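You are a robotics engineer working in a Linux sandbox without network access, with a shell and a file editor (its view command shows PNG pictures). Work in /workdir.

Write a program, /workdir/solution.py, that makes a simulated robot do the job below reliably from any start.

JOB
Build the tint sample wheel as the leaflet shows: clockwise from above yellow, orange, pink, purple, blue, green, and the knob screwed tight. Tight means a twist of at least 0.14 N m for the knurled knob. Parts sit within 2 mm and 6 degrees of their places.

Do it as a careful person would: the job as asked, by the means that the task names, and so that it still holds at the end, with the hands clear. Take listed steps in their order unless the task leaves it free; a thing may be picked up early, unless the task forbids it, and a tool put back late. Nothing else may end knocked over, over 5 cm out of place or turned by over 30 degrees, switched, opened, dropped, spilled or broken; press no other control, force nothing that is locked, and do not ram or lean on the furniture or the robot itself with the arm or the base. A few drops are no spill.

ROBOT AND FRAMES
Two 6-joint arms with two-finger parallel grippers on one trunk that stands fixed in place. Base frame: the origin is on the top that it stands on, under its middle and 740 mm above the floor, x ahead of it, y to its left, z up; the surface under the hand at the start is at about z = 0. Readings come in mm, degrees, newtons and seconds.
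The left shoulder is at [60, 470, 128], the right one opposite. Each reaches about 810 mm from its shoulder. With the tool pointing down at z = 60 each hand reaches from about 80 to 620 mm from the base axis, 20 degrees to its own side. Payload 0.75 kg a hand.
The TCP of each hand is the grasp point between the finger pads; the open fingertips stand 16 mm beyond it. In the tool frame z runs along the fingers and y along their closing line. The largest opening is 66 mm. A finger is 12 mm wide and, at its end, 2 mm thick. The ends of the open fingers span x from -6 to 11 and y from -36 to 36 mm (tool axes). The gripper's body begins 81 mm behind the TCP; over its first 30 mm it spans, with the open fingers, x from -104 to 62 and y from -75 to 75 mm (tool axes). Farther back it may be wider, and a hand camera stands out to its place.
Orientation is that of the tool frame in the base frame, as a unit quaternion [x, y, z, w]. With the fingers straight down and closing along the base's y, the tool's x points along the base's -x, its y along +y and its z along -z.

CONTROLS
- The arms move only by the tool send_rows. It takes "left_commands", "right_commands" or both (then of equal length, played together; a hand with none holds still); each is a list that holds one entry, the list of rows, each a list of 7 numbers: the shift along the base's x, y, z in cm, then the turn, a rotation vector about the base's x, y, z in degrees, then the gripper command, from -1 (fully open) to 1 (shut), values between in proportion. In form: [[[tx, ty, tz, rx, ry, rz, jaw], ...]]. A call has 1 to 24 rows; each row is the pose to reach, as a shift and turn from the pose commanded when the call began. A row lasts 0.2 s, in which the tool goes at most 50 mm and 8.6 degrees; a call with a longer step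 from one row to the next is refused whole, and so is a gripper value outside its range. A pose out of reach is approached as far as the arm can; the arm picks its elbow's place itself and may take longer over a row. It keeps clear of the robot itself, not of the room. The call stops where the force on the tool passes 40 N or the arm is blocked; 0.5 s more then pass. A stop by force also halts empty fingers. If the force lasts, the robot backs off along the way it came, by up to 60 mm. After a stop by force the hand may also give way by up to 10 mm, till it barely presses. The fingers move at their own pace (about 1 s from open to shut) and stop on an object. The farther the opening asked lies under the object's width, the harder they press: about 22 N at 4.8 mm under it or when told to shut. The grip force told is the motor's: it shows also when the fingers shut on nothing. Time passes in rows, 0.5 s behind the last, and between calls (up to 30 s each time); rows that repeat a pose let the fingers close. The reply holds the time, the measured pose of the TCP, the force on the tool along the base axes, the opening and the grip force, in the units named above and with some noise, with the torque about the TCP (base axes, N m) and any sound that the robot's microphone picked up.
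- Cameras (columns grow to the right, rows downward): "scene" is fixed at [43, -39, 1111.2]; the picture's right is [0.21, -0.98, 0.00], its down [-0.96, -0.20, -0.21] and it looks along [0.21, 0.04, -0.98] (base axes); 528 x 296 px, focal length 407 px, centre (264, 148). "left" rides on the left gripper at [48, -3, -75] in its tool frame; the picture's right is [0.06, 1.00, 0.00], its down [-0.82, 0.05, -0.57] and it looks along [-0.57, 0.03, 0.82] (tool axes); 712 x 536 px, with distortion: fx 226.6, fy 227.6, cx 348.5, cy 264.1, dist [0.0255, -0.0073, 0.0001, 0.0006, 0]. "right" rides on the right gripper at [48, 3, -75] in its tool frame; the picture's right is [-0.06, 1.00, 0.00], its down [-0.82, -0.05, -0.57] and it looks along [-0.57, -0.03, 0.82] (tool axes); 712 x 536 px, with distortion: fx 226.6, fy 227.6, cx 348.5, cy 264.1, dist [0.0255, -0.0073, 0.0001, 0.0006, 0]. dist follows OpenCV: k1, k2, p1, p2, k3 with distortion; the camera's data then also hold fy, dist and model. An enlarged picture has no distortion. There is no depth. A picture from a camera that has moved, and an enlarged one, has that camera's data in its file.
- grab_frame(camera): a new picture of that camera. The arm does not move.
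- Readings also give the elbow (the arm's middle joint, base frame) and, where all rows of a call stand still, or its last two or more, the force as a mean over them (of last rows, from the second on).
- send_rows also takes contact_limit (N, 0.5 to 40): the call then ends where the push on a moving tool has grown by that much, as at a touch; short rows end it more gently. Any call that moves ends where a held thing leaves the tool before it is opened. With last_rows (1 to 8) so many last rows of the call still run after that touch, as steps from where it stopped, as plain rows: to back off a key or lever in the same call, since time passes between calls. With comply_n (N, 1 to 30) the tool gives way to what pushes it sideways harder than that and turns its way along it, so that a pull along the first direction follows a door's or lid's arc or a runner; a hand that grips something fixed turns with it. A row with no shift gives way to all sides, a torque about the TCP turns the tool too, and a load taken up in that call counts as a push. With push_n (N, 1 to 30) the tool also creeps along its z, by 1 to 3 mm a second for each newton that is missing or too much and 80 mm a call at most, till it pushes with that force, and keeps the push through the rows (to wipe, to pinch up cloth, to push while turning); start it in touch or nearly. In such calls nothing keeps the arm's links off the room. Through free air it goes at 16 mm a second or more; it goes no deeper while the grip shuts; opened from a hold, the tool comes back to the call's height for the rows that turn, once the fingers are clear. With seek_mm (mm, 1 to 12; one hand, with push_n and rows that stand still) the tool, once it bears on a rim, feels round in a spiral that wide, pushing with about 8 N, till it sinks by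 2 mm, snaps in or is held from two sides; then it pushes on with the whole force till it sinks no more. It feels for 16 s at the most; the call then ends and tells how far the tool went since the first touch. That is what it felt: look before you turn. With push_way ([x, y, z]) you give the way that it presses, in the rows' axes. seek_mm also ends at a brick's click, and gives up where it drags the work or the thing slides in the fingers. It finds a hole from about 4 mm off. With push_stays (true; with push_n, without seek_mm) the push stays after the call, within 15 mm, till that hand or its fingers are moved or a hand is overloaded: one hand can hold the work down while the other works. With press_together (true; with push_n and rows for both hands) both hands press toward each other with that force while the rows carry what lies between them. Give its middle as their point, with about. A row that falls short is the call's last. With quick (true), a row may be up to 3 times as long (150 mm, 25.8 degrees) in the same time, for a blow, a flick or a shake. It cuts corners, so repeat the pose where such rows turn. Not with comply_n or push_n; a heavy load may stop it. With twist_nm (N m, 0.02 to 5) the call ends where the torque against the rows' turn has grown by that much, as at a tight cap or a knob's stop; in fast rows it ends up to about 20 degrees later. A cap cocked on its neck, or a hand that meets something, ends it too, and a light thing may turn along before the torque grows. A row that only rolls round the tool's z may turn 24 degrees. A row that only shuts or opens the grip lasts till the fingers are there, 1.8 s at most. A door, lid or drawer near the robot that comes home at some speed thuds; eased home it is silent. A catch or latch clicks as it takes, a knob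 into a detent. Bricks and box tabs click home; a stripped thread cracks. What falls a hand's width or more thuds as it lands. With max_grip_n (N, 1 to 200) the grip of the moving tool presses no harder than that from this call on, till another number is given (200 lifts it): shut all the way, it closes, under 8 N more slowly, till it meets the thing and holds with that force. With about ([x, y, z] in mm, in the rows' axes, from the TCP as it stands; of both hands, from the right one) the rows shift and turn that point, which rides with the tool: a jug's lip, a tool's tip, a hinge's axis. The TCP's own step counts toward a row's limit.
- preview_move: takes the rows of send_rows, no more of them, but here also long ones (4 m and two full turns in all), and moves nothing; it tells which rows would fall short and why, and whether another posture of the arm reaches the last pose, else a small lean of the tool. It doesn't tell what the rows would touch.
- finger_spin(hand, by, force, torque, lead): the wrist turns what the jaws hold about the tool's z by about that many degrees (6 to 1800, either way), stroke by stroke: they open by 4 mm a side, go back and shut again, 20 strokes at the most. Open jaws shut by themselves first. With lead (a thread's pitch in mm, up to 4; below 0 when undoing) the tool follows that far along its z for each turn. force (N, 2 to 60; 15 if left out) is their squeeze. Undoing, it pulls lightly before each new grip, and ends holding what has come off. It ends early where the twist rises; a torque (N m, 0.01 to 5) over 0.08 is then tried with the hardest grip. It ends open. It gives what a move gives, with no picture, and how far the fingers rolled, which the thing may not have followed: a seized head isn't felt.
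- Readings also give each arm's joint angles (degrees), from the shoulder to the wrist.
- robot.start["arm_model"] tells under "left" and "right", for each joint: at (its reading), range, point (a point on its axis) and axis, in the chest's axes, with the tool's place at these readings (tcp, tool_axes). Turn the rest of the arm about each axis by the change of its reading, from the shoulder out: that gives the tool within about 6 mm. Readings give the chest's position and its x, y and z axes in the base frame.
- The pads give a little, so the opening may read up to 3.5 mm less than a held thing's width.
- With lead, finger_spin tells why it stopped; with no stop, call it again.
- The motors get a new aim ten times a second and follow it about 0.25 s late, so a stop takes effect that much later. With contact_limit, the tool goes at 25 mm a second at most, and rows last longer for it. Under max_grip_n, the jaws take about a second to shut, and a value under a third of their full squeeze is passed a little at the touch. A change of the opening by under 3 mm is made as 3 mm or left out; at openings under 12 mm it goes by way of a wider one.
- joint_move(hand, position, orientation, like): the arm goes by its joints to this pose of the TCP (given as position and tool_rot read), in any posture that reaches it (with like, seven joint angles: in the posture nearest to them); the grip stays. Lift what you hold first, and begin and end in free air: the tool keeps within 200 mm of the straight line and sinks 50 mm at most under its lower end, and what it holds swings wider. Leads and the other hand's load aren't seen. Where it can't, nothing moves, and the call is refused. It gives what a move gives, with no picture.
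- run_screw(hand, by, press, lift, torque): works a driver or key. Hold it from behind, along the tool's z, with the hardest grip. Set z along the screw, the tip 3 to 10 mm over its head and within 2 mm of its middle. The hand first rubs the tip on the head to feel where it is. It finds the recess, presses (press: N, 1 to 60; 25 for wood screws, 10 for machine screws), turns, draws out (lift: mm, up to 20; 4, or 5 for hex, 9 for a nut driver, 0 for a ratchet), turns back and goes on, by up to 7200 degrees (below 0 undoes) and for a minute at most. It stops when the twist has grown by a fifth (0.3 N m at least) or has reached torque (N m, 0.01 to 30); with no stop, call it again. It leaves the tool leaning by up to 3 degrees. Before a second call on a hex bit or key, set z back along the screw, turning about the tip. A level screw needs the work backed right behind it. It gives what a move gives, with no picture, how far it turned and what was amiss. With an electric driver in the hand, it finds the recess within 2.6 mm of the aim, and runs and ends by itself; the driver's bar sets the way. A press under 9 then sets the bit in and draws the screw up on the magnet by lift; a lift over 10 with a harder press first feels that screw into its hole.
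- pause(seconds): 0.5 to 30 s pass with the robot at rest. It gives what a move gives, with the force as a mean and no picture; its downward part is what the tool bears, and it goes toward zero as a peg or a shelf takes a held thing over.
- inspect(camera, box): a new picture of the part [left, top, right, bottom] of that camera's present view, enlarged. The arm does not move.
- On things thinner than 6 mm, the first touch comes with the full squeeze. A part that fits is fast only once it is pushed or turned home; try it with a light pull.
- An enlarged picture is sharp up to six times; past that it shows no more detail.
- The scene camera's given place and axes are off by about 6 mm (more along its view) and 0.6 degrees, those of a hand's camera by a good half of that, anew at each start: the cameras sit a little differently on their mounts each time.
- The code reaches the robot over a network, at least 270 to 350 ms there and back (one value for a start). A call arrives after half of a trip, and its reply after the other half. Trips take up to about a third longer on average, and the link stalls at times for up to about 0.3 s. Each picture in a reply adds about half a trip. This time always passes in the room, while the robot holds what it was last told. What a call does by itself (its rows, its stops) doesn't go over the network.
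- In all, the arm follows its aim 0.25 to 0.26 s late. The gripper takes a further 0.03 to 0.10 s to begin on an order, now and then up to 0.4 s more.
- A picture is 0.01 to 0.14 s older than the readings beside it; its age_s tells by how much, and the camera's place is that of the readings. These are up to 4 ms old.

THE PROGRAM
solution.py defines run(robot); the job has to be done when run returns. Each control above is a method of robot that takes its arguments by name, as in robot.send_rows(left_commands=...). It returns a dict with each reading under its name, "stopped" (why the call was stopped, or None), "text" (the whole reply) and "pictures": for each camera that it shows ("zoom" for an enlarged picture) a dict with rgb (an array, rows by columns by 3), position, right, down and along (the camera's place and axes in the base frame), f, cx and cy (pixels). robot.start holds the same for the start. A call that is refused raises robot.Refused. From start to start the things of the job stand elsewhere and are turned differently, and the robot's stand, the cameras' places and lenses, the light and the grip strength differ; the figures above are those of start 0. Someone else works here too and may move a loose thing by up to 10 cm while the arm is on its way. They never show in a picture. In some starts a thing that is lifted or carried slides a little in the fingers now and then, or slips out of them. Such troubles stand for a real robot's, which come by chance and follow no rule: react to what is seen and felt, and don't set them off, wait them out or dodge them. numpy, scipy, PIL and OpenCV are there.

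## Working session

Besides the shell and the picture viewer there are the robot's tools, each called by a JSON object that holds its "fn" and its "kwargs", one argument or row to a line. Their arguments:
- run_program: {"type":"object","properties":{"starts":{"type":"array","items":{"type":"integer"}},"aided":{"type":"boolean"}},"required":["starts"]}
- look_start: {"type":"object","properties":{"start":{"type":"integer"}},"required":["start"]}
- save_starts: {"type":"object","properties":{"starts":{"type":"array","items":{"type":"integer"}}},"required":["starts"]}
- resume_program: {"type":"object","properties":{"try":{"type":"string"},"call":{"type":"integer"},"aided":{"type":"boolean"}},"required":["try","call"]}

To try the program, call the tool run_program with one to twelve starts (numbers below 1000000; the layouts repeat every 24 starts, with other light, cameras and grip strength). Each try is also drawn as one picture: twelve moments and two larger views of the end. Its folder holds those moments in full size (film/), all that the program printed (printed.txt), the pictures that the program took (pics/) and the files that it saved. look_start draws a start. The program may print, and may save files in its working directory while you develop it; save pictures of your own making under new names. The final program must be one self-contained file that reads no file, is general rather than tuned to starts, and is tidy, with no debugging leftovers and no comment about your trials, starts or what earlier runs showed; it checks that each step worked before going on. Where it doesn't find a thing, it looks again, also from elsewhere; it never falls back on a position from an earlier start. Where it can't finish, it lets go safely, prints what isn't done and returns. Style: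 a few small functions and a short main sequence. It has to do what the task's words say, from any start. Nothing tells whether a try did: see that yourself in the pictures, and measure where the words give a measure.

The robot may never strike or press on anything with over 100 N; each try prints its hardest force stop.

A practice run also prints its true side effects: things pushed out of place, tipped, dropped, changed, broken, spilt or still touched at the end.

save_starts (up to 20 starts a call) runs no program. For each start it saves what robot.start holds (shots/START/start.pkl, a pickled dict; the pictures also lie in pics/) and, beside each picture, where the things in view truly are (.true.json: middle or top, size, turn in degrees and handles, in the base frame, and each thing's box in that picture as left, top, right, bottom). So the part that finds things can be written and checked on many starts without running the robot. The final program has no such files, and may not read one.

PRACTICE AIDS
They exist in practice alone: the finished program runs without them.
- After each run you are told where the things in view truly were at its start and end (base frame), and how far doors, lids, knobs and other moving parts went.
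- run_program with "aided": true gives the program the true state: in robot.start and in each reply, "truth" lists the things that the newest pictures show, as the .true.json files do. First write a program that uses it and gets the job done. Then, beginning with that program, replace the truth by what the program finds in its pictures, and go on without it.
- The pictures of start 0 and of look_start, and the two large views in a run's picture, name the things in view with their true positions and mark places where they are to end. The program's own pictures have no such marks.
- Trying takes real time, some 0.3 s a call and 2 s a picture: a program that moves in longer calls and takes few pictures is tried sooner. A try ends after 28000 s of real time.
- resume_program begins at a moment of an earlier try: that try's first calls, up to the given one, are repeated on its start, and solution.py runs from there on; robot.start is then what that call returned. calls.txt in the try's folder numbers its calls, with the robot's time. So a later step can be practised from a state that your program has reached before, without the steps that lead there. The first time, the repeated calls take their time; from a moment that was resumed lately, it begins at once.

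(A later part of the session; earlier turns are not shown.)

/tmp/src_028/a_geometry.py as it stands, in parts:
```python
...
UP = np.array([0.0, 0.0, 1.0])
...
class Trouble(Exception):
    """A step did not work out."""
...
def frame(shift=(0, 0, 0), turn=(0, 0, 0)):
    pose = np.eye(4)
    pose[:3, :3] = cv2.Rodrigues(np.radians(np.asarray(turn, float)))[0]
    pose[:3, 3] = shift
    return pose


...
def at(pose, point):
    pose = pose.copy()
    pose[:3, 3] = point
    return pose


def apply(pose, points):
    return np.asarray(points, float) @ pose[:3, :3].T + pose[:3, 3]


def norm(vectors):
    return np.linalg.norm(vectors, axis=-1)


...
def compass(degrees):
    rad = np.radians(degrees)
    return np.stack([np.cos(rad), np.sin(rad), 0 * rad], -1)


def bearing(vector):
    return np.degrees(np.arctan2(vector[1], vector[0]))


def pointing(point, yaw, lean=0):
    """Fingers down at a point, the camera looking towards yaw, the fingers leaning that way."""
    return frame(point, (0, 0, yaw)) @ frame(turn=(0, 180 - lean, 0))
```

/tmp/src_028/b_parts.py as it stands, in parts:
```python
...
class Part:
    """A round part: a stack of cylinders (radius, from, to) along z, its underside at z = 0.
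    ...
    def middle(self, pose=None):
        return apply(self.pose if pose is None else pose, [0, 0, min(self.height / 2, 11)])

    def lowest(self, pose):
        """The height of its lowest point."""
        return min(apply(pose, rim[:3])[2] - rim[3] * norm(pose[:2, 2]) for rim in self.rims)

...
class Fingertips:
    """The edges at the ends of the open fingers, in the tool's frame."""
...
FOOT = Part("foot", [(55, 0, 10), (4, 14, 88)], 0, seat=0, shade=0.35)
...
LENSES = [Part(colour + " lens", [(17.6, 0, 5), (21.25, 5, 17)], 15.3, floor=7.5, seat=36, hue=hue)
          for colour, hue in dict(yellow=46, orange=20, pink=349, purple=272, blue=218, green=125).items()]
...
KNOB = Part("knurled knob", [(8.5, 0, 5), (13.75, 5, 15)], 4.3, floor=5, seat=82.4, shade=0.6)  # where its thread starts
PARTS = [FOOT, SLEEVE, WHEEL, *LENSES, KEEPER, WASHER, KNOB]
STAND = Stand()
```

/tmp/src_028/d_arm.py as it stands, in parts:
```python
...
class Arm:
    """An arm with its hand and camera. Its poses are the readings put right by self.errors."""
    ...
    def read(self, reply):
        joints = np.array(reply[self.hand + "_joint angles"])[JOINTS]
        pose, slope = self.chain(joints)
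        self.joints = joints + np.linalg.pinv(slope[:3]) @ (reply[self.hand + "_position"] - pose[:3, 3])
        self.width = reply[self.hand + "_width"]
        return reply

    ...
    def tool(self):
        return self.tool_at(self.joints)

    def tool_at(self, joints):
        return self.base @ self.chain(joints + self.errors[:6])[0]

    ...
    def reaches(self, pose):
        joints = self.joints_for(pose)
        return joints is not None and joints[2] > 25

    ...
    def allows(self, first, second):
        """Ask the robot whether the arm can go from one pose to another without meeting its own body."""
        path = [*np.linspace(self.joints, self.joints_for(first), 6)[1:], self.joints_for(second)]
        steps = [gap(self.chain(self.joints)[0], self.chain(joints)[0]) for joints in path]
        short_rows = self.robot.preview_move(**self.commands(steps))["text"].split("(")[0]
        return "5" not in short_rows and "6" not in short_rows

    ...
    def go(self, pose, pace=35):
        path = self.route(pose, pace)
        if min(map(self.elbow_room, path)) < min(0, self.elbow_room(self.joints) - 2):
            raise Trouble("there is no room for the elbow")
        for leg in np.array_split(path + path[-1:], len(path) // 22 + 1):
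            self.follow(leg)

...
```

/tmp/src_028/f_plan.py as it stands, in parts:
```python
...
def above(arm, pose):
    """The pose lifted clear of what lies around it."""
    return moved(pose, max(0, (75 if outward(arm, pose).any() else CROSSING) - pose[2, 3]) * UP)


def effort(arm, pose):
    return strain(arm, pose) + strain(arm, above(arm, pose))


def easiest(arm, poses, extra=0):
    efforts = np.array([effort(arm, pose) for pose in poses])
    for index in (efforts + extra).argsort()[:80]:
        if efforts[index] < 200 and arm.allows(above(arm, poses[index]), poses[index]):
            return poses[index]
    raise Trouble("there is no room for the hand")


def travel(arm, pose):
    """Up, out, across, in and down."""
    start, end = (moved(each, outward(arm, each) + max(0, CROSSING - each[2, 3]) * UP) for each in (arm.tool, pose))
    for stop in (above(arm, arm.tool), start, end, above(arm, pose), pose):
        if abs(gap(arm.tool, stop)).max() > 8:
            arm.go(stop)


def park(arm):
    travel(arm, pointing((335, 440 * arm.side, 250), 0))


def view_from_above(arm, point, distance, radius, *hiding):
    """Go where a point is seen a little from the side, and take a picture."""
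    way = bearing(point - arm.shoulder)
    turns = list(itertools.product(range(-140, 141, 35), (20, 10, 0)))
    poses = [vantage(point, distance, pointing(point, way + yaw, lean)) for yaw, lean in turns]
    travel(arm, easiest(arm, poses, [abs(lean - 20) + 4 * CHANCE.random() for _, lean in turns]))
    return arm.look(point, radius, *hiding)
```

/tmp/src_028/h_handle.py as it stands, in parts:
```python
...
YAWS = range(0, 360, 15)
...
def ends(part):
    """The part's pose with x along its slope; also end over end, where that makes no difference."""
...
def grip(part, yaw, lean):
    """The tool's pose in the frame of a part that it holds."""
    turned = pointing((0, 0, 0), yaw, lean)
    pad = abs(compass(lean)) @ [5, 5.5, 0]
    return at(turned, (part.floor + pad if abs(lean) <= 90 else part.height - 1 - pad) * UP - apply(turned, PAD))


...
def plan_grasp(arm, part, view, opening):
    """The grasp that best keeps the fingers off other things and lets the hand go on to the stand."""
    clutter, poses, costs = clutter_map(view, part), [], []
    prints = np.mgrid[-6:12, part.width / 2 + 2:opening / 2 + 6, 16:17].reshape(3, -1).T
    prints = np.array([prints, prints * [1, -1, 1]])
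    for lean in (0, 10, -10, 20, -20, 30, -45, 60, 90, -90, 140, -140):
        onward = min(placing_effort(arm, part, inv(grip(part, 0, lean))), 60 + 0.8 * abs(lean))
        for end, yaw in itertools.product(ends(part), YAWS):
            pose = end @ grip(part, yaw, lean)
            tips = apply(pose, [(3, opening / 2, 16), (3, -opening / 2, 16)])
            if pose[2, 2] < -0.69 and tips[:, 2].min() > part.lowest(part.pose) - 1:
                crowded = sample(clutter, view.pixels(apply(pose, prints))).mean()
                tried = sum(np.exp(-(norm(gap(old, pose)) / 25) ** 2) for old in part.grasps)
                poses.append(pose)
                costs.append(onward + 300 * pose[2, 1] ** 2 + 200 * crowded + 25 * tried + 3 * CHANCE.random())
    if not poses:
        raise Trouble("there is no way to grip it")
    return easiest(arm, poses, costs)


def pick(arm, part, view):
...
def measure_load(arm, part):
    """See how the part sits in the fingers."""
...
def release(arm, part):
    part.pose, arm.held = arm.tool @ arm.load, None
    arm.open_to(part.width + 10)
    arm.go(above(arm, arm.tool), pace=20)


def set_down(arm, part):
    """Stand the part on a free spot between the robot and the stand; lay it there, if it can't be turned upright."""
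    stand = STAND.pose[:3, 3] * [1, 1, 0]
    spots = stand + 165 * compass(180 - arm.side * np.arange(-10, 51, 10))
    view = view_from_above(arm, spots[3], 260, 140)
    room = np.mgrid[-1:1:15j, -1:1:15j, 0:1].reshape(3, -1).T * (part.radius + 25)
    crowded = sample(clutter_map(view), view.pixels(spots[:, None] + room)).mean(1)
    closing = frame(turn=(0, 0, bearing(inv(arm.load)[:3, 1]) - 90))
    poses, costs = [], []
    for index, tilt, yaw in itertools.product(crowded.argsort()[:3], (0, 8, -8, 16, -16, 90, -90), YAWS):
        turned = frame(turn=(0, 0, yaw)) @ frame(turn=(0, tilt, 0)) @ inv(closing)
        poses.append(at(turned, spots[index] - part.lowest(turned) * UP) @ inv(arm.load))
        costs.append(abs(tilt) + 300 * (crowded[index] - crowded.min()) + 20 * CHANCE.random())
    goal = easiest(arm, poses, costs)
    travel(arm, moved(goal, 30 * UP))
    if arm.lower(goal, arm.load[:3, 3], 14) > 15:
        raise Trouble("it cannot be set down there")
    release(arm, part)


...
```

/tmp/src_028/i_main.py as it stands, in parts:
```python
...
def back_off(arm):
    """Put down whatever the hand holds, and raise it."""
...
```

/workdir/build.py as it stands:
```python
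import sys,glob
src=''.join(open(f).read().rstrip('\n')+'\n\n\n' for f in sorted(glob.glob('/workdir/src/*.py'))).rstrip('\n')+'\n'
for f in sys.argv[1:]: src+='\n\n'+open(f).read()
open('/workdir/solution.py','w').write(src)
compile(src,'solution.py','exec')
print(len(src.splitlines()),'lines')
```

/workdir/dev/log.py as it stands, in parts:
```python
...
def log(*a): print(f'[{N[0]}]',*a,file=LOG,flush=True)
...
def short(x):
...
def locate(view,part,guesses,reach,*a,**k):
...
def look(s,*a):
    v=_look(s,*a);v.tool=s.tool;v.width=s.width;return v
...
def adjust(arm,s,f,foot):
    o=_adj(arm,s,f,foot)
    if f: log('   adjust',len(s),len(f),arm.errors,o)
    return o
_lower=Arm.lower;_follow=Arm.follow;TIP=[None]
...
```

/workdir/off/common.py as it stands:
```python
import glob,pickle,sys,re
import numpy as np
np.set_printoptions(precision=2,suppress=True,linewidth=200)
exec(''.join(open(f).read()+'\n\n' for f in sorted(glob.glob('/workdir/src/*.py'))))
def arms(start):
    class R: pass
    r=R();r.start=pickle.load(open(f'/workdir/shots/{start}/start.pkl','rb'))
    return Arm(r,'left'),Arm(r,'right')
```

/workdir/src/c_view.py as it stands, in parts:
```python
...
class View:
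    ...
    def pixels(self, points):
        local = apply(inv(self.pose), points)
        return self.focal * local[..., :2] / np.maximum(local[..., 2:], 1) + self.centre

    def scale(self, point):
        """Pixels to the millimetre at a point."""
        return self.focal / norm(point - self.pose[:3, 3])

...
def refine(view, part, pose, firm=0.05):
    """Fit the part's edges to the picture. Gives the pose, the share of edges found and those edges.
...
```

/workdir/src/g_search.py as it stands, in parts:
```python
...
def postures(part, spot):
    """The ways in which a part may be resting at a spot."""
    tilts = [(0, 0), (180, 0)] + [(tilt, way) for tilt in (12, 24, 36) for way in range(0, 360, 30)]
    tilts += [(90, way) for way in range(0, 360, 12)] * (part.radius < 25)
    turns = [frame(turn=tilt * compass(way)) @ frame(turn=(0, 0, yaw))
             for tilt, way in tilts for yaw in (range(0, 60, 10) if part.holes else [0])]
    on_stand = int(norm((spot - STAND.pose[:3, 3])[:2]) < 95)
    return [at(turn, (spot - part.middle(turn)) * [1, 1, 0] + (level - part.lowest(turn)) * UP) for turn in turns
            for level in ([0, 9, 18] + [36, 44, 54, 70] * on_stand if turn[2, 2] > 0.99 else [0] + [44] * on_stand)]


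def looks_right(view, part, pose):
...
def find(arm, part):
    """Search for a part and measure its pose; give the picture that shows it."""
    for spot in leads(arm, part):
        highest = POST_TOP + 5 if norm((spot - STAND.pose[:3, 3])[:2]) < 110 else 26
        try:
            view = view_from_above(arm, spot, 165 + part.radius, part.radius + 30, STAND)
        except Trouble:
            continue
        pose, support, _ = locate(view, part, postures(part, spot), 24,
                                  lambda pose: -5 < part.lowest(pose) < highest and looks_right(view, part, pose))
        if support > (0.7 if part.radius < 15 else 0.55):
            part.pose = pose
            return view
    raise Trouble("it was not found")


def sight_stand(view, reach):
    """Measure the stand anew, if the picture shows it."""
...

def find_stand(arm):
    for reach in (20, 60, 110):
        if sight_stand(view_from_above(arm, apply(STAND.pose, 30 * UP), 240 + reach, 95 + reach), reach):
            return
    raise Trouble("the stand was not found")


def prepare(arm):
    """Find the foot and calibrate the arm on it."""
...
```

```bash
cd /workdir; python3 - <<'E'
s=open('src/g_search.py').read()
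s=s.replace("(0.7 if part.radius < 15 else 0.55)","(0.7 if part.radius < 15 else 0.6)")
s=s.replace('''def find_stand(arm):
    for reach in (20, 60, 110):
        if sight_stand(view_from_above(arm, apply(STAND.pose, 30 * UP), 240 + reach, 95 + reach), reach):
            return
    raise Trouble("the stand was not found")
''','''def find_stand(arm):
    """Look for the stand ever farther from where it was; a fallen part may hide it."""
    for reach in (20, 60, 110):
        if sight_stand(view_from_above(arm, apply(STAND.pose, 30 * UP), 240 + reach, 95 + reach), reach):
            break
''')
open('src/g_search.py','w').write(s)
E
cat > dev/flip.py <<'E'
def flip(arm,part):
    global plan_grasp
    old=plan_grasp
    plan_grasp=lambda arm,part,view,opening: easiest(arm,[e@grip(part,y,l) for e in ends(part) for y in YAWS for l in(45,-45)])
    try: pick(arm,part,find(arm,part))
    finally: plan_grasp=old
    spot=STAND.pose[:3,3]*[1,1,0]+[-150,-60,0]
    poses=[pointing(spot+h*UP,y,l) for y in YAWS for l in(80,-80) for h in(55,70,85,100)]
    poses=[p for p in poses if (p@arm.load)[2,2]<-0.4]
    travel(arm,easiest(arm,poses,[p[2,3] for p in poses]))
    log('   FLIP',short(arm.tool@arm.load));release(arm,part)
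    part.pose=at(part.pose,spot+10*UP);arm.overviews=[]
def upright(arm,part):
    for turn in range(5):
        view=find(arm,part);print(part.name,'found',short(part.pose))
        if part.pose[2,2]>0.9: break
        pick(arm,part,view);measure_load(arm,part);set_down(arm,part)
    goal=None
    pick(arm,part,find(arm,part))
    travel(arm,pointing((120+60*PARTS.index(part)%100,-10+0*PARTS.index(part),30),60));release(arm,part)
def build(left,right):
    park(left);prepare(right)
    left.shift=right.shift
    for part in(KNOB,LENSES[0]):
        try: flip(right,part)
        except Trouble as t: print('flip',t);back_off(right);continue
        for k in range(4):
            try: upright(right,part);break
            except Trouble as t: print(part.name,t);back_off(right)
E
python3 build.py dev/log.py dev/flip.py
```

```text
1263 lines
```

{"fn": "run_program", "kwargs": {
  "starts": [0,2]
}}

```text
start 0: the program ran to its end; ended at 298 s after 156 calls; force stops 0; side effects: none; picture: runs/029_start0/film.png
truly, at the start (base frame, mm): spacer sleeve middle [212.0, 130.0, 11.0], turned -64.0 degrees; lens wheel middle [389.0, 275.0, 27.0], turned -87.0 degrees; yellow sample lens middle [319.0, -337.0, 21.0], turned 28.0 degrees; orange sample lens middle [247.0, -226.0, 21.0], turned -56.0 degrees; pink sample lens middle [339.0, -403.0, 21.0], turned -90.0 degrees; purple sample lens middle [215.0, -446.0, 11.0], turned 19.0 degrees; blue sample lens middle [339.0, -247.0, 21.0], turned -90.0 degrees; green sample lens middle [202.0, -327.0, 9.0], turned 89.0 degrees; keeper disc middle [429.0, -257.0, 20.0], turned -90.0 degrees; nylon washer middle [429.0, -350.0, 22.0], turned -90.0 degrees; knurled knob middle [460.0, -393.0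, 20.0], turned -22.0 degrees; right tint wheel parts board middle [359.0, -325.0, 12.0], turned -90.0 degrees; left tint wheel parts board middle [372.0, 256.0, 12.0], turned -87.0 degrees
truly, at the end (base frame, mm): spacer sleeve middle [212.0, 130.0, 11.0], turned -64.0 degrees; lens wheel middle [389.0, 275.0, 27.0], turned -87.0 degrees; yellow sample lens middle [249.0, -168.0, 9.0], turned 52.0 degrees; orange sample lens middle [247.0, -226.0, 21.0], turned -56.0 degrees; purple sample lens middle [215.0, -446.0, 11.0], turned 19.0 degrees; green sample lens middle [202.0, -327.0, 9.0], turned 89.0 degrees; keeper disc middle [429.0, -257.0, 20.0], turned -90.0 degrees; knurled knob middle [201.0, -100.0, 8.0], turned -32.0 degrees; wheel foot middle [359.0, -45.0, 45.0], turned -90.0 degrees; right tint wheel parts board middle [359.0, -325.0, 12.0], turned -90.0 degrees; left tint wheel parts board middle [372.0, 256.0, 12.0], turned -87.0 degrees; tint wheel leaflet middle [617.0, -124.0, 133.0], turned -88.0 degrees
flip there is no room for the hand
flip there is no room for the hand
calls 156 cpu 30

start 2: the program ran to its end; ended at 194 s after 97 calls; force stops 0; side effects: none; picture: runs/029_start2/film.png
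truly, at the start (base frame, mm): spacer sleeve middle [167.0, 176.0, 12.0], turned -102.0 degrees; lens wheel middle [344.0, 216.0, 27.0], turned -98.0 degrees; yellow sample lens middle [289.0, -325.0, 21.0], turned -90.0 degrees; orange sample lens middle [217.0, -247.0, 21.0], turned -90.0 degrees; pink sample lens middle [326.0, -395.0, 21.0], turned -116.0 degrees; purple sample lens middle [201.0, -379.0, 21.0], turned 134.0 degrees; blue sample lens middle [289.0, -247.0, 21.0], turned -90.0 degrees; green sample lens middle [135.0, -304.0, 9.0], turned -68.0 degrees; keeper disc middle [379.0, -257.0, 20.0], turned -90.0 degrees; nylon washer middle [379.0, -350.0, 22.0], turned -90.0 degrees; knurled knob middle [395.0, -448.0, 20.0], turned 127.0 degrees; wheel foot middle [309.0, -45.0, 45.0], turned -90.0 degrees; right tint wheel parts board middle [309.0, -325.0, 12.0], turned -90.0 degrees; left tint wheel parts board middle [324.0, 201.0, 12.0], turned -98.0 degrees; tint wheel leaflet middle [579.0, -45.0, 133.0], turned -90.0 degrees
truly, at the end (base frame, mm): spacer sleeve middle [167.0, 176.0, 12.0], turned -102.0 degrees; lens wheel middle [344.0, 216.0, 27.0], turned -98.0 degrees; yellow sample lens middle [205.0, -172.0, 9.0], turned 131.0 degrees; orange sample lens middle [217.0, -247.0, 21.0], turned -90.0 degrees; pink sample lens middle [326.0, -395.0, 21.0], turned -116.0 degrees; purple sample lens middle [201.0, -379.0, 21.0], turned 134.0 degrees; blue sample lens middle [289.0, -247.0, 21.0], turned -90.0 degrees; green sample lens middle [135.0, -304.0, 9.0], turned -68.0 degrees; keeper disc middle [379.0, -257.0, 20.0], turned -90.0 degrees; nylon washer middle [379.0, -350.0, 22.0], turned -90.0 degrees; knurled knob middle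 [155.0, -102.0, 8.0], turned -130.0 degrees; wheel foot middle [309.0, -45.0, 45.0], turned -90.0 degrees; right tint wheel parts board middle [309.0, -325.0, 12.0], turned -90.0 degrees; left tint wheel parts board middle [324.0, 201.0, 12.0], turned -98.0 degrees; tint wheel leaflet middle [579.0, -45.0, 133.0], turned -90.0 degrees
flip there is no room for the hand
flip there is no room for the hand
calls 97 cpu 15
```

```bash
cd /workdir; grep -E 'PREVIEW|plan_grasp|! ' runs/029_start0/log.txt | cut -c1-160 | head -12; cat > off/f1.py <<'E'
exec(open('/workdir/off/common.py').read())
L,R=arms(0)
STAND.pose=frame((359,-45,0));STAND.home=STAND.pose[:3,3]
for spot in([209,-105,0],[200,-20,0],[260,-160,0]):
  for l in(70,80,90,-60,-70,-80,-90):
    print(spot,l,[ (h,)+min((round(min(effort(R,pointing(np.array(spot)+h*UP,y,l)),999)),y) for y in YAWS) for h in(55,85,110,130)])
E
python3 off/f1.py
```

```text
[30] ! calibrate Trouble('the pictures of the foot disagree')
[209, -105, 0] 70 [(55, 60, 0), (85, 12, 0), (110, 11, 0), (130, 11, 0)]
[209, -105, 0] 80 [(55, 751, 0), (85, 18, 0), (110, 13, 0), (130, 13, 0)]
[209, -105, 0] 90 [(55, 999, 0), (85, 75, 0), (110, 15, 0), (130, 15, 0)]
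[209, -105, 0] -60 [(55, 999, 0), (85, 11, 180), (110, 4, 180), (130, 4, 180)]
[209, -105, 0] -70 [(55, 999, 0), (85, 235, 180), (110, 7, 180), (130, 4, 180)]
[209, -105, 0] -80 [(55, 999, 0), (85, 999, 0), (110, 80, 180), (130, 7, 180)]
[209, -105, 0] -90 [(55, 999, 0), (85, 999, 0), (110, 999, 0), (130, 48, 180)]
[200, -20, 0] 70 [(55, 61, 30), (85, 13, 30), (110, 13, 30), (130, 11, 150)]
[200, -20, 0] 80 [(55, 754, 30), (85, 21, 30), (110, 16, 30), (130, 13, 150)]
[200, -20, 0] 90 [(55, 999, 0), (85, 79, 30), (110, 19, 30), (130, 18, 30)]
[200, -20, 0] -60 [(55, 999, 0), (85, 13, 210), (110, 5, 210), (130, 5, 210)]
[200, -20, 0] -70 [(55, 999, 0), (85, 237, 210), (110, 9, 210), (130, 6, 210)]
[200, -20, 0] -80 [(55, 999, 0), (85, 999, 0), (110, 83, 210), (130, 9, 210)]
[200, -20, 0] -90 [(55, 999, 0), (85, 999, 0), (110, 999, 0), (130, 50, 210)]
[260, -160, 0] 70 [(55, 59, 135), (85, 12, 135), (110, 11, 135), (130, 11, 135)]
[260, -160, 0] 80 [(55, 751, 345), (85, 18, 345), (110, 13, 345), (130, 13, 135)]
[260, -160, 0] 90 [(55, 999, 0), (85, 75, 345), (110, 16, 345), (130, 15, 345)]
[260, -160, 0] -60 [(55, 999, 0), (85, 10, 150), (110, 3, 150), (130, 3, 150)]
[260, -160, 0] -70 [(55, 999, 0), (85, 234, 150), (110, 7, 150), (130, 4, 150)]
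[260, -160, 0] -80 [(55, 999, 0), (85, 999, 0), (110, 80, 165), (130, 7, 165)]
[260, -160, 0] -90 [(55, 999, 0), (85, 999, 0), (110, 999, 0), (130, 47, 150)]
```

```bash
cd /workdir; head -22 runs/029_start0/log.txt | cut -c1-230; grep -h 'adjust' runs/02[5-9]*/log.txt | sed 's/.*np.float64(\([0-9.]*\)).*/\1/' | cut -c1-5 | sort -n | tr '\n' ' '; sed -i 's/for l in(45,-45)/for l in(-45,)/; s/for l in(80,-80) for h in(55,70,85,100)/for l in(80,90) for h in(75,85,100)/' dev/flip.py
```

```text
[1] > prepare right
[11] > calibrate right [ 431.4 -278.8    0. ]
[19]    locate foot sup 0.42 n 93 <[ 465.53 -222.18  -11.78] z[-0.05 -0.04  1.  ]> d [ -4.88  -2.52 -11.78   2.56  -2.65  -0.  ]
[21]    locate foot sup 0.42 n 79 <[ 478.07 -212.66   14.39] z[-0.07 -0.    1.  ]> d [ 7.66  7.01 14.39  0.06 -3.94 -0.  ]
[30] ! calibrate Trouble('the pictures of the foot disagree')
[30] > calibrate right [361.  -63.2   0. ]
[49]    adjust 9 1 [-0.    0.34 -0.17  0.72 -0.62 -4.56 -3.81 -1.28  6.55 -0.28  0.28 -0.64 -0.91  0.4  -0.06] (array([360.14, -43.18,   0.  ]), np.float64(0.20878713288066844))
[49] < calibrate [360.14 -43.18   0.  ]
[49] > find right knurled knob
[53]    locate knurled knob sup 0.31 n 42 <[212.06 129.01  23.23] z[ 0.02  0.05 -1.  ]> 
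[59]    locate knurled knob sup 0.56 n 50 <[ 432.58 -253.17    6.15] z[0.04 0.01 1.  ]> 
[71]    locate knurled knob sup 0.28 n 35 <[211.17 125.75  27.48] z[ 0.03  0.21 -0.98]> 
[76]    locate knurled knob sup 0.60 n 55 <[ 432.44 -252.29    4.37] z[0.04 0.07 1.  ]> 
[88]    locate knurled knob sup 0.34 n 31 <[214.59 130.76  -0.1 ] z[-0.17  0.16  0.97]> 
[93]    locate knurled knob sup 0.97 n 85 <[ 462.39 -390.39   11.29] z[ 0.01 -0.01  1.  ]> 
[93] > pick right knurled knob view
[95]    open_to 45.50 -> 45.0
[99]    locate knurled knob sup 0.93 n 85 <[ 462.2  -391.26   11.26] z[ 0.01 -0.    1.  ]> d [-0.19 -0.88 -0.03 -0.03 -0.23 -0.  ]
[100]        [6.2  1.97 5.19] F [ 1.1 -0.4  3.2]
[101]        [0.75 2.31 0.92] F [ 1.  -0.2  2.4]
[102]        [-1.02  0.71 -1.35] F [-0.9  0.1  1.2]
[102]    lower -> -1.35 tilt [-0.27  0.09  0.9 ] joints [  -1.    8.  135.   95.   24. -119.]
0.092 0.115 0.115 0.119 0.119 0.121 0.126 0.128 0.130 0.135 0.136 0.137 0.138 0.138 0.139 0.143 0.143 0.145 0.146 0.149 0.150 0.153 0.154 0.157 0.159 0.162 0.166 0.180 0.181 0.188 0.191 0.191 0.194 0.208 
```

```bash
cd /workdir; python3 - <<'E'
import glob,re,numpy as np
np.set_printoptions(precision=2,suppress=True,linewidth=200)
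spread = np.r_[0.01, [2] * 5, [4] * 3, [0.5] * 3, 3, 0.6, 0.6]
E=[]
for f in sorted(glob.glob('runs/02[3-9]*/log.txt')):
    for l in open(f):
        m=re.search(r'adjust (\d+) (\d) \[(.*?)\]',l)
        if m: E.append(np.array(m[3].split(),float)/spread)
E=np.array(E);print(len(E),abs(E).max(0),np.sort(np.linalg.norm(E,axis=1))[-6:])
E
for f in runs/02[5-9]*/log.txt; do awk -v f=$f '/> calibrate/{s=$0;n=""} /locate foot/{n=n" "$5} /[<!] calibrate/{if(n!="")print f,n,$0}' $f; done | cut -c1-170; grep -c 'adjust' runs/02[5-9]*/log.txt | tr '\n' ' '
```

```text
46 [0.   0.65 0.48 2.43 1.83 2.65 1.67 1.36 2.75 0.96 0.9  2.28 1.82 1.42 1.4 ] [3.4  3.46 3.5  3.64 3.71 4.29]
runs/025_start11/log.txt  0.68 [29] < calibrate [294.37 -33.7    0.  ]
runs/027_start32/log.txt  0.13 0.12 0.09 [22] ! calibrate Trouble('the foot was not seen often enough')
runs/027_start35/log.txt  0.64 [30] < calibrate [295.27 -35.04   0.  ]
runs/028_start24/log.txt  0.69 0.12 0.61 [29] ! calibrate Trouble('the pictures of the foot disagree')
runs/029_start0/log.txt  0.42 0.42 [30] ! calibrate Trouble('the pictures of the foot disagree')
runs/025_start10/log.txt:2 runs/025_start11/log.txt:2 runs/025_start3/log.txt:2 runs/025_start7/log.txt:2 runs/025_start8/log.txt:2 runs/025_start9/log.txt:2 runs/026_start7/log.txt:0 runs/027_start29/log.txt:2 runs/027_start3/log.txt:2 runs/027_start30/log.txt:2 runs/027_start32/log.txt:2 runs/027_start35/log.txt:2 runs/027_start7/log.txt:2 runs/028_start24/log.txt:2 runs/028_start25/log.txt:2 runs/028_start26/log.txt:2 runs/028_start28/log.txt:2 runs/029_start0/log.txt:1 runs/029_start2/log.txt:1 
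```

```bash
cd /workdir; cat > src/e_calibrate.py <<'E'
# ---------------------------------------------------------------- calibration

# The views of the foot: distance, shift to the side, and the hand's lean, roll and spin.
SURVEY = [(250, 0, 0, 0, 0), (210, 45, 0, 0, 0), (210, 0, 0, 0, 60), (210, 0, 0, 15, 0), (210, 0, 20, 0, 0),
          (210, -45, 0, 0, 0), (210, 0, 0, -15, 0), (210, 0, 0, 0, -60), (210, 0, 0, 0, 0)]
USUAL_ERRORS = np.r_[0.01, [2] * 5, [4] * 3, [0.5] * 3, 3, 0.6, 0.6]  # the size to expect of each of Arm.errors


def vantage(point, distance, turned):
    """The tool pose, turned like the given one, that shows a point clear of the fingers."""
    return at(turned, point - turned[:3, :3] @ [48 - 0.1 * distance, 0, distance - 75])


def adjust(arm, sightings, fingers, foot):
    """Fit the arm's errors and the foot's place to all edges seen so far; give the place and the mean miss."""
    spread = np.r_[USUAL_ERRORS, 30, 30]

    def misses(values):
        arm.errors, result = values[:15], []
        for view, (points, normals, found) in sightings + fingers:
            tool = arm.tool_at(view.joints)
            view.pose = tool @ arm.eye
            points = points + foot + [*values[15:], 0] if len(result) < len(sightings) else apply(tool, points)
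            result.append(((view.pixels(points) - found) * normals).sum(1) / view.scale(points[0]))
        return np.concatenate(result)

    values = least_squares(lambda values: np.r_[misses(values) / 0.3, 2 * values / spread], np.r_[arm.errors, 0, 0],
                           loss="soft_l1", x_scale=spread, ftol=1e-4).x
    return foot + [*values[15:], 0], abs(misses(values)).mean()


def survey(arm, foot, distance, aside, lean, roll, spin):
    """Go to one of the views of the foot, leaning more if it is out of reach."""
    way = bearing(foot - arm.shoulder)
    for more in range(0, 31, 5):
        turned = pointing(foot, way, arm.lean + lean + more) @ frame(turn=(roll, 0, 0)) @ frame(turn=(0, 0, spin))
        pose = vantage(foot + aside * compass(way + 90), distance, turned)
        if arm.reaches(pose):
            break
    arm.go(pose)


def calibrate(arm, foot):
    """Work out the arm's errors from pictures of the foot and of its own fingertips; give the foot's place."""
    sightings = []
    for tried, station in enumerate(SURVEY):
        survey(arm, foot, *station)
        doubt = 12 if len(sightings) > 2 else 40
        view = arm.look(foot, 55 + doubt)
        guesses = [frame(foot + height * UP) for height in np.arange(-doubt / 2, doubt / 2 + 1, 3)]
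        _, support, edges = locate(view, FOOT, guesses, doubt)
        if support > 0.6:
            sightings.append((view, edges))
            foot, _ = adjust(arm, sightings, [], foot)
        if tried - len(sightings) >= 2 or norm(arm.errors / USUAL_ERRORS) > 8:
            raise Trouble("this is not the foot")
    view = arm.look(apply(arm.tool, [0, 0, 10]), 48)
    view.screen = None
    _, support, edges = refine(view, Fingertips(), arm.tool, firm=[0.05] * 3 + [3] * 3)
    foot, miss = adjust(arm, sightings, [(view, edges)] if support > 0.5 else [], foot)
    if miss > 0.35:
        raise Trouble("the pictures of the foot disagree")
    return foot
E
python3 - <<'E'
s=open('/workdir/dev/log.py').read()
s=s.replace("    if f: log('   adjust',len(s),len(f),arm.errors,o)\n","    log('   adjust',len(s),len(f),arm.errors if f else '',o,'size',norm(arm.errors/USUAL_ERRORS).round(1))\n")
open('/workdir/dev/log.py','w').write(s)
E
python3 build.py dev/log.py dev/flip.py
```

```text
1273 lines
```

{"fn": "run_program", "kwargs": {
  "starts": [0,2]
}}

```text
start 0: the program ran to its end; ended at 161 s after 83 calls; force stops 0; side effects: none; picture: runs/030_start0/film.png
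truly, at the start (base frame, mm): spacer sleeve middle [212.0, 130.0, 11.0], turned -64.0 degrees; lens wheel middle [389.0, 275.0, 27.0], turned -87.0 degrees; yellow sample lens middle [319.0, -337.0, 21.0], turned 28.0 degrees; orange sample lens middle [247.0, -226.0, 21.0], turned -56.0 degrees; pink sample lens middle [339.0, -403.0, 21.0], turned -90.0 degrees; purple sample lens middle [215.0, -446.0, 11.0], turned 19.0 degrees; blue sample lens middle [339.0, -247.0, 21.0], turned -90.0 degrees; green sample lens middle [202.0, -327.0, 9.0], turned 89.0 degrees; keeper disc middle [429.0, -257.0, 20.0], turned -90.0 degrees; nylon washer middle [429.0, -350.0, 22.0], turned -90.0 degrees; knurled knob middle [460.0, -393.0, 20.0], turned -22.0 degrees; right tint wheel parts board middle [359.0, -325.0, 12.0], turned -90.0 degrees; left tint wheel parts board middle [372.0, 256.0, 12.0], turned -87.0 degrees
truly, at the end (base frame, mm): spacer sleeve middle [212.0, 130.0, 11.0], turned -64.0 degrees; lens wheel middle [389.0, 275.0, 27.0], turned -87.0 degrees; yellow sample lens middle [319.0, -337.0, 21.0], turned 28.0 degrees; orange sample lens middle [247.0, -226.0, 21.0], turned -56.0 degrees; pink sample lens middle [339.0, -403.0, 21.0], turned -90.0 degrees; purple sample lens middle [215.0, -446.0, 11.0], turned 19.0 degrees; blue sample lens middle [339.0, -247.0, 21.0], turned -90.0 degrees; green sample lens middle [202.0, -327.0, 9.0], turned 89.0 degrees; keeper disc middle [429.0, -257.0, 20.0], turned -90.0 degrees; nylon washer middle [429.0, -350.0, 22.0], turned -90.0 degrees; knurled knob middle [460.0, -393.0, 20.0], turned -22.0 degrees; right tint wheel parts board middle [359.0, -325.0, 12.0], turned -90.0 degrees; left tint wheel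 parts board middle [372.0, 256.0, 12.0], turned -87.0 degrees; wheel foot middle [359.0, -45.0, 45.0], turned -90.0 degrees; tint wheel leaflet middle [617.0, -124.0, 133.0], turned -88.0 degrees
flip there is no room for the hand
flip there is no room for the hand
calls 83 cpu 21

start 2: the program ran to its end; ended at 200 s after 101 calls; force stops 0; side effects: none; picture: runs/030_start2/film.png
truly, at the start (base frame, mm): spacer sleeve middle [167.0, 176.0, 12.0], turned -102.0 degrees; lens wheel middle [344.0, 216.0, 27.0], turned -98.0 degrees; yellow sample lens middle [289.0, -325.0, 21.0], turned -90.0 degrees; orange sample lens middle [217.0, -247.0, 21.0], turned -90.0 degrees; pink sample lens middle [326.0, -395.0, 21.0], turned -116.0 degrees; purple sample lens middle [201.0, -379.0, 21.0], turned 134.0 degrees; blue sample lens middle [289.0, -247.0, 21.0], turned -90.0 degrees; green sample lens middle [135.0, -304.0, 9.0], turned -68.0 degrees; keeper disc middle [379.0, -257.0, 20.0], turned -90.0 degrees; nylon washer middle [379.0, -350.0, 22.0], turned -90.0 degrees; knurled knob middle [395.0, -448.0, 20.0], turned 127.0 degrees; wheel foot middle [309.0, -45.0, 45.0], turned -90.0 degrees; right tint wheel parts board middle [309.0, -325.0, 12.0], turned -90.0 degrees; left tint wheel parts board middle [324.0, 201.0, 12.0], turned -98.0 degrees; tint wheel leaflet middle [579.0, -45.0, 133.0], turned -90.0 degrees
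truly, at the end (base frame, mm): spacer sleeve middle [167.0, 176.0, 12.0], turned -102.0 degrees; lens wheel middle [344.0, 216.0, 27.0], turned -98.0 degrees; yellow sample lens middle [185.0, -17.0, 9.0], turned -75.0 degrees; orange sample lens middle [217.0, -247.0, 21.0], turned -90.0 degrees; pink sample lens middle [326.0, -395.0, 21.0], turned -116.0 degrees; blue sample lens middle [289.0, -247.0, 21.0], turned -90.0 degrees; green sample lens middle [135.0, -304.0, 9.0], turned -68.0 degrees; keeper disc middle [379.0, -257.0, 20.0], turned -90.0 degrees; nylon washer middle [379.0, -350.0, 22.0], turned -90.0 degrees; knurled knob middle [395.0, -448.0, 20.0], turned 127.0 degrees; wheel foot middle [309.0, -45.0, 45.0], turned -90.0 degrees; left tint wheel parts board middle [324.0, 201.0, 12.0], turned -98.0 degrees; right tint wheel parts board middle [309.0, -325.0, 12.0], turned -90.0 degrees; tint wheel leaflet middle [579.0, -45.0, 133.0], turned -90.0 degrees
flip there is no room for the hand
yellow lens found <[  76.11 -106.29    0.29] z[-0.   -0.01  1.  ]>
calls 101 cpu 16
```

```bash
cd /workdir; grep -E 'calibrate|adjust' runs/030_start0/log.txt | cut -c1-150 | head -16; cat > dev/flip.py <<'E'
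def clone(part):
    h=part.height
    c=Part(part.name,[(r,h-b,h-a) for r,a,b in part.tiers[::-1]],part.rims[-1][3],floor=1,seat=part.seat,shade=part.shade,hue=part.hue)
    c.width=part.width
    return c
def upright(arm,part):
    for turn in range(7):
        try:
            view=find(arm,part);print(part.name,'found',short(part.pose))
            if part.pose[2,2]>0.9: return True
            pick(arm,part,view);measure_load(arm,part);set_down(arm,part)
        except Trouble as t: print(part.name,t);back_off(arm)
def build(left,right):
    park(left);prepare(right)
    for part in(LENSES[0],KNOB):
        c=clone(part)
        if part in LENSES: LENSES[0]=c
        ok=upright(right,c)
        if c in LENSES: LENSES[0]=part
        if ok:
            part.pose=c.pose@frame((0,0,part.height),(180,0,0));print('now real')
            upright(right,part)
        break_after=ONLY
        if break_after: break
ONLY=False
E
python3 build.py dev/log.py dev/flip.py
```

```text
[11] > calibrate right [ 429.2 -278.8    0. ]
[13]    adjust 1 0  (array([ 424.83, -256.88,    0.  ]), np.float64(0.10503750228774458)) size 1.6
[15]    adjust 2 0  (array([ 490.33, -217.58,    0.  ]), np.float64(0.10425737250677987)) size 16.3
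[15] ! calibrate Trouble('this is not the foot')
[15] > calibrate right [358.8 -63.2   0. ]
[17]    adjust 1 0  (array([357.96, -43.31,   0.  ]), np.float64(0.048551164368660533)) size 0.8
[19]    adjust 2 0  (array([355.84, -50.26,   0.  ]), np.float64(0.0844995879676637)) size 5.0
[21]    adjust 3 0  (array([358.69, -46.64,   0.  ]), np.float64(0.08585810434760194)) size 7.9
[23]    adjust 4 0  (array([359.77, -43.27,   0.  ]), np.float64(0.1512247156458722)) size 3.5
[25]    adjust 5 0  (array([360.19, -43.1 ,   0.  ]), np.float64(0.148945976155539)) size 3.6
[27]    adjust 6 0  (array([360.  , -43.14,   0.  ]), np.float64(0.15623980443779728)) size 3.5
[29]    adjust 7 0  (array([359.76, -43.19,   0.  ]), np.float64(0.15690948751981265)) size 3.6
[31]    adjust 8 0  (array([360.04, -43.32,   0.  ]), np.float64(0.16252172797272346)) size 3.5
[33]    adjust 9 0  (array([360.02, -43.4 ,   0.  ]), np.float64(0.15854255574768839)) size 3.5
[34]    adjust 9 1 [-0.    0.28  0.02  0.66 -0.81 -5.06 -4.05 -0.36  6.79 -0.14  0.36 -0.21 -0.37  0.52  0.1 ] (array([360.16, -43.01,   0.  ]), np.fl
[34] < calibrate [360.16 -43.01   0.  ]
1269 lines
```

{"fn": "run_program", "kwargs": {
  "starts": [0,2]
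}}

```text
start 0: the program ran to its end; ended at 694 s after 345 calls; force stops 0; side effects: none; picture: runs/031_start0/film.png
truly, at the start (base frame, mm): spacer sleeve middle [212.0, 130.0, 11.0], turned -64.0 degrees; lens wheel middle [389.0, 275.0, 27.0], turned -87.0 degrees; yellow sample lens middle [319.0, -337.0, 21.0], turned 28.0 degrees; orange sample lens middle [247.0, -226.0, 21.0], turned -56.0 degrees; pink sample lens middle [339.0, -403.0, 21.0], turned -90.0 degrees; purple sample lens middle [215.0, -446.0, 11.0], turned 19.0 degrees; blue sample lens middle [339.0, -247.0, 21.0], turned -90.0 degrees; green sample lens middle [202.0, -327.0, 9.0], turned 89.0 degrees; keeper disc middle [429.0, -257.0, 20.0], turned -90.0 degrees; nylon washer middle [429.0, -350.0, 22.0], turned -90.0 degrees; knurled knob middle [460.0, -393.0, 20.0], turned -22.0 degrees; right tint wheel parts board middle [359.0, -325.0, 12.0], turned -90.0 degrees; left tint wheel parts board middle [372.0, 256.0, 12.0], turned -87.0 degrees
truly, at the end (base frame, mm): spacer sleeve middle [212.0, 130.0, 11.0], turned -64.0 degrees; lens wheel middle [389.0, 275.0, 27.0], turned -87.0 degrees; yellow sample lens middle [319.0, -337.0, 21.0], turned 28.0 degrees; orange sample lens middle [247.0, -226.0, 21.0], turned -56.0 degrees; pink sample lens middle [339.0, -403.0, 21.0], turned -90.0 degrees; purple sample lens middle [215.0, -446.0, 11.0], turned 19.0 degrees; blue sample lens middle [339.0, -247.0, 21.0], turned -90.0 degrees; keeper disc middle [429.0, -257.0, 20.0], turned -90.0 degrees; nylon washer middle [429.0, -350.0, 22.0], turned -90.0 degrees; knurled knob middle [170.0, -301.0, 8.0], turned 62.0 degrees; wheel foot middle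 [359.0, -45.0, 45.0], turned -90.0 degrees; right tint wheel parts board middle [359.0, -325.0, 12.0], turned -90.0 degrees; left tint wheel parts board middle [372.0, 256.0, 12.0], turned -87.0 degrees; tint wheel leaflet middle [617.0, -124.0, 133.0], turned -88.0 degrees
yellow lens it was not found
yellow lens it was not found
yellow lens it was not found
yellow lens it was not found
yellow lens it was not found
yellow lens it was not found
yellow lens it was not found
knurled knob found <[ 462.72 -390.61   26.22] z[-0.01  0.   -1.  ]>
knurled knob there is no room for the hand
Stopped: there is no room for the hand. Not fitted: spacer sleeve, lens wheel, yellow lens, orange lens, pink lens, purple lens, blue lens, green lens, keeper disc, nylon washer, knurled knob.
calls 345 cpu 116

start 2: the program ran to its end; ended at 556 s after 279 calls; force stops 0; side effects: none; picture: runs/031_start2/film.png
truly, at the start (base frame, mm): spacer sleeve middle [167.0, 176.0, 12.0], turned -102.0 degrees; lens wheel middle [344.0, 216.0, 27.0], turned -98.0 degrees; yellow sample lens middle [289.0, -325.0, 21.0], turned -90.0 degrees; orange sample lens middle [217.0, -247.0, 21.0], turned -90.0 degrees; pink sample lens middle [326.0, -395.0, 21.0], turned -116.0 degrees; purple sample lens middle [201.0, -379.0, 21.0], turned 134.0 degrees; blue sample lens middle [289.0, -247.0, 21.0], turned -90.0 degrees; green sample lens middle [135.0, -304.0, 9.0], turned -68.0 degrees; keeper disc middle [379.0, -257.0, 20.0], turned -90.0 degrees; nylon washer middle [379.0, -350.0, 22.0], turned -90.0 degrees; knurled knob middle [395.0, -448.0, 20.0], turned 127.0 degrees; wheel foot middle [309.0, -45.0, 45.0], turned -90.0 degrees; right tint wheel parts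 board middle [309.0, -325.0, 12.0], turned -90.0 degrees; left tint wheel parts board middle [324.0, 201.0, 12.0], turned -98.0 degrees; tint wheel leaflet middle [579.0, -45.0, 133.0], turned -90.0 degrees
truly, at the end (base frame, mm): 
yellow lens it was not found
yellow lens it was not found
yellow lens it was not found
yellow lens it was not found
yellow lens it was not found
yellow lens it was not found
yellow lens it was not found
knurled knob found <[ 408.38 -446.62   29.26] z[-0. -0. -1.]>
knurled knob there is no room for the hand
Stopped: there is no room for the hand. Not fitted: spacer sleeve, lens wheel, yellow lens, orange lens, pink lens, purple lens, blue lens, green lens, keeper disc, nylon washer, knurled knob.
calls 279 cpu 102
```

```bash
cd /workdir; grep -E 'locate yellow' runs/031_start0/log.txt | head -4 | cut -c1-150; sed -n '/> pick right knurled/,$p' runs/031_start0/log.txt | grep -v '^\[[0-9]*\]        ' | cut -c1-200 | head -30; ls runs/031_start0/v0[345]*
```

```text
[38]    locate yellow lens sup 0.34 n 74 <[ 322.35 -336.93    8.57] z[0.03 0.21 0.98]> 
[51]    locate yellow lens sup 0.34 n 74 <[ 326.45 -333.1    -2.39] z[0.04 0.09 1.  ]> 
[64]    locate yellow lens sup 0.31 n 68 <[ 324.17 -336.04    6.98] z[-0.18  0.04  0.98]> 
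[70]    locate yellow lens sup 0.00 n 0 None 
[323] > pick right knurled knob view
[323] > plan_grasp right knurled knob view 45.50
[324] < plan_grasp <[ 457.88 -388.94   29.68] z[ 0.6  -0.21 -0.77]>
[325]    open_to 45.50 -> 45.0
[329]    locate knurled knob sup 0.94 n 81 <[ 462.69 -391.05   25.97] z[-0.01  0.   -1.  ]> d [-0.03 -0.45 -0.24  0.1  -0.23 -0.  ]
[333]    lower -> 0.70 tilt [-0.24  0.1  -0.46] joints [ 24.   9. 130. -72.  28. 109.]
[334]    open_to 0.00 -> 27.0
[335] > measure_load right knurled knob
[336]    locate knurled knob sup 0.99 n 75 <[ 460.42 -391.72  130.95] z[-0.01  0.   -1.  ]> d [-2.3  -2.16  1.71  0.12 -0.41 -0.  ]
[336] > set_down right knurled knob
[340] ! set_down Trouble('there is no room for the hand')
[340] > back_off right
[340] > set_down right knurled knob
[342] ! set_down Trouble('there is no room for the hand')
[342] ! back_off Trouble('there is no room for the hand')
[342] > back_off left
[342] > back_off right
[342] > set_down right knurled knob
[344] ! set_down Trouble('there is no room for the hand')
[344] ! back_off Trouble('there is no room for the hand')
[345] TEXT ["right joints allow a turn about the tool's z of: [170.0, -180.0]", 'heard: thud']
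[345]    open_to 66.00 -> 65.9
runs/031_start0/v038_find.jpg
runs/031_start0/v051_find.jpg
```

```bash
cd /workdir; python3 - <<'E'
def sub(f,a,b):
    s=open(f).read();assert a in s,(f,a);open(f,'w').write(s.replace(a,b))
sub('src/e_calibrate.py',"USUAL_ERRORS) > 8:","USUAL_ERRORS) > 14:")
sub('src/e_calibrate.py',"    if miss > 0.35:","    if miss > 0.35 or norm(arm.errors / USUAL_ERRORS) > 9:")
sub('src/g_search.py','''    on_stand = int(norm((spot - STAND.pose[:3, 3])[:2]) < 95)
    return [at(turn, (spot - part.middle(turn)) * [1, 1, 0] + (level - part.lowest(turn)) * UP) for turn in turns
            for level in ([0, 9, 18] + [36, 44, 54, 70] * on_stand if turn[2, 2] > 0.99 else [0] + [44] * on_stand)]
''','''    on_stand = int(norm((spot - STAND.pose[:3, 3])[:2]) < 95)
    flat, tilted = [0, 9, 18] + [36, 44, 54, 70] * on_stand, [0, 12] + [44] * on_stand  # the heights it may rest at
    return [at(turn, (spot - part.middle(turn)) * [1, 1, 0] + (level - part.lowest(turn)) * UP)
            for turn in turns for level in (flat if abs(turn[2, 2]) > 0.99 else tilted)]
''')
sub('src/f_plan.py','''    efforts = np.array([effort(arm, pose) for pose in poses])
    for index in (efforts + extra).argsort()[:80]:
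        if efforts[index] < 200 and arm.allows(above(arm, poses[index]), poses[index]):
''','''    """Of the poses that the arm can take, the one with the least effort and extra cost."""
    efforts = np.array([effort(arm, pose) for pose in poses])
    for index in [index for index in np.argsort(efforts + extra) if efforts[index] < 200][:80]:
        if arm.allows(above(arm, poses[index]), poses[index]):
''')
sub('src/h_handle.py',"90, -90, 140, -140)","90, -90, 145)")
sub('src/h_handle.py','''    poses, costs = [], []
    for index, tilt, yaw in itertools.product(crowded.argsort()[:3], (0, 8, -8, 16, -16, 90, -90), YAWS):''',
'''    poses, costs = [part.grasps[-1]], [400]  # failing all else, it goes back where it was taken
    for index, tilt, yaw in itertools.product(crowded.argsort()[:3], (0, 8, -8, 16, -16, 98, -98), YAWS):''')
E
cat > off/f2.py <<'E'
exec(open('/workdir/off/common.py').read())
L,R=arms(0)
STAND.pose=frame((359,-45,0));STAND.home=STAND.pose[:3,3]
spot=np.array([200,-70,0])
for part in(KNOB,LENSES[0]):
  for lean in(135,140,145,150,155):
    ud=frame(spot+part.height*UP,(180,0,0))
    print(part.name,lean,'pick',round(min(effort(R,ud@grip(part,y,lean)) for y in YAWS)),end=' lay ')
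    load=inv(grip(part,0,lean));closing = frame(turn=(0, 0, bearing(inv(load)[:3, 1]) - 90))
    for tilt in(90,98,105,-90,-98,-105):
        c=[]
        for yaw in YAWS:
            turned = frame(turn=(0, 0, yaw)) @ frame(turn=(0, tilt, 0)) @ inv(closing)
            c.append(effort(R,at(turned, spot - part.lowest(turned) * UP) @ inv(load)))
        print(tilt,round(min(min(c),999)),end=', ')
    print()
E
python3 off/f2.py
```

```text
knurled knob 135 pick 3806 lay 90 14, 98 5, 105 2, -90 999, -98 999, -105 999, 
knurled knob 140 pick 500 lay 90 38, 98 9, 105 4, -90 999, -98 999, -105 999, 
knurled knob 145 pick 68 lay 90 155, 98 18, 105 7, -90 999, -98 999, -105 999, 
knurled knob 150 pick 11 lay 90 723, 98 56, 105 12, -90 999, -98 999, -105 999, 
knurled knob 155 pick 3 lay 90 999, 98 244, 105 32, -90 999, -98 999, -105 999, 
yellow lens 135 pick 3806 lay 90 9, 98 5, 105 2, -90 999, -98 999, -105 999, 
yellow lens 140 pick 500 lay 90 17, 98 7, 105 4, -90 999, -98 999, -105 999, 
yellow lens 145 pick 68 lay 90 51, 98 11, 105 6, -90 999, -98 999, -105 999, 
yellow lens 150 pick 11 lay 90 215, 98 23, 105 9, -90 999, -98 999, -105 999, 
yellow lens 155 pick 3 lay 90 999, 98 78, 105 15, -90 999, -98 999, -105 999, 
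```

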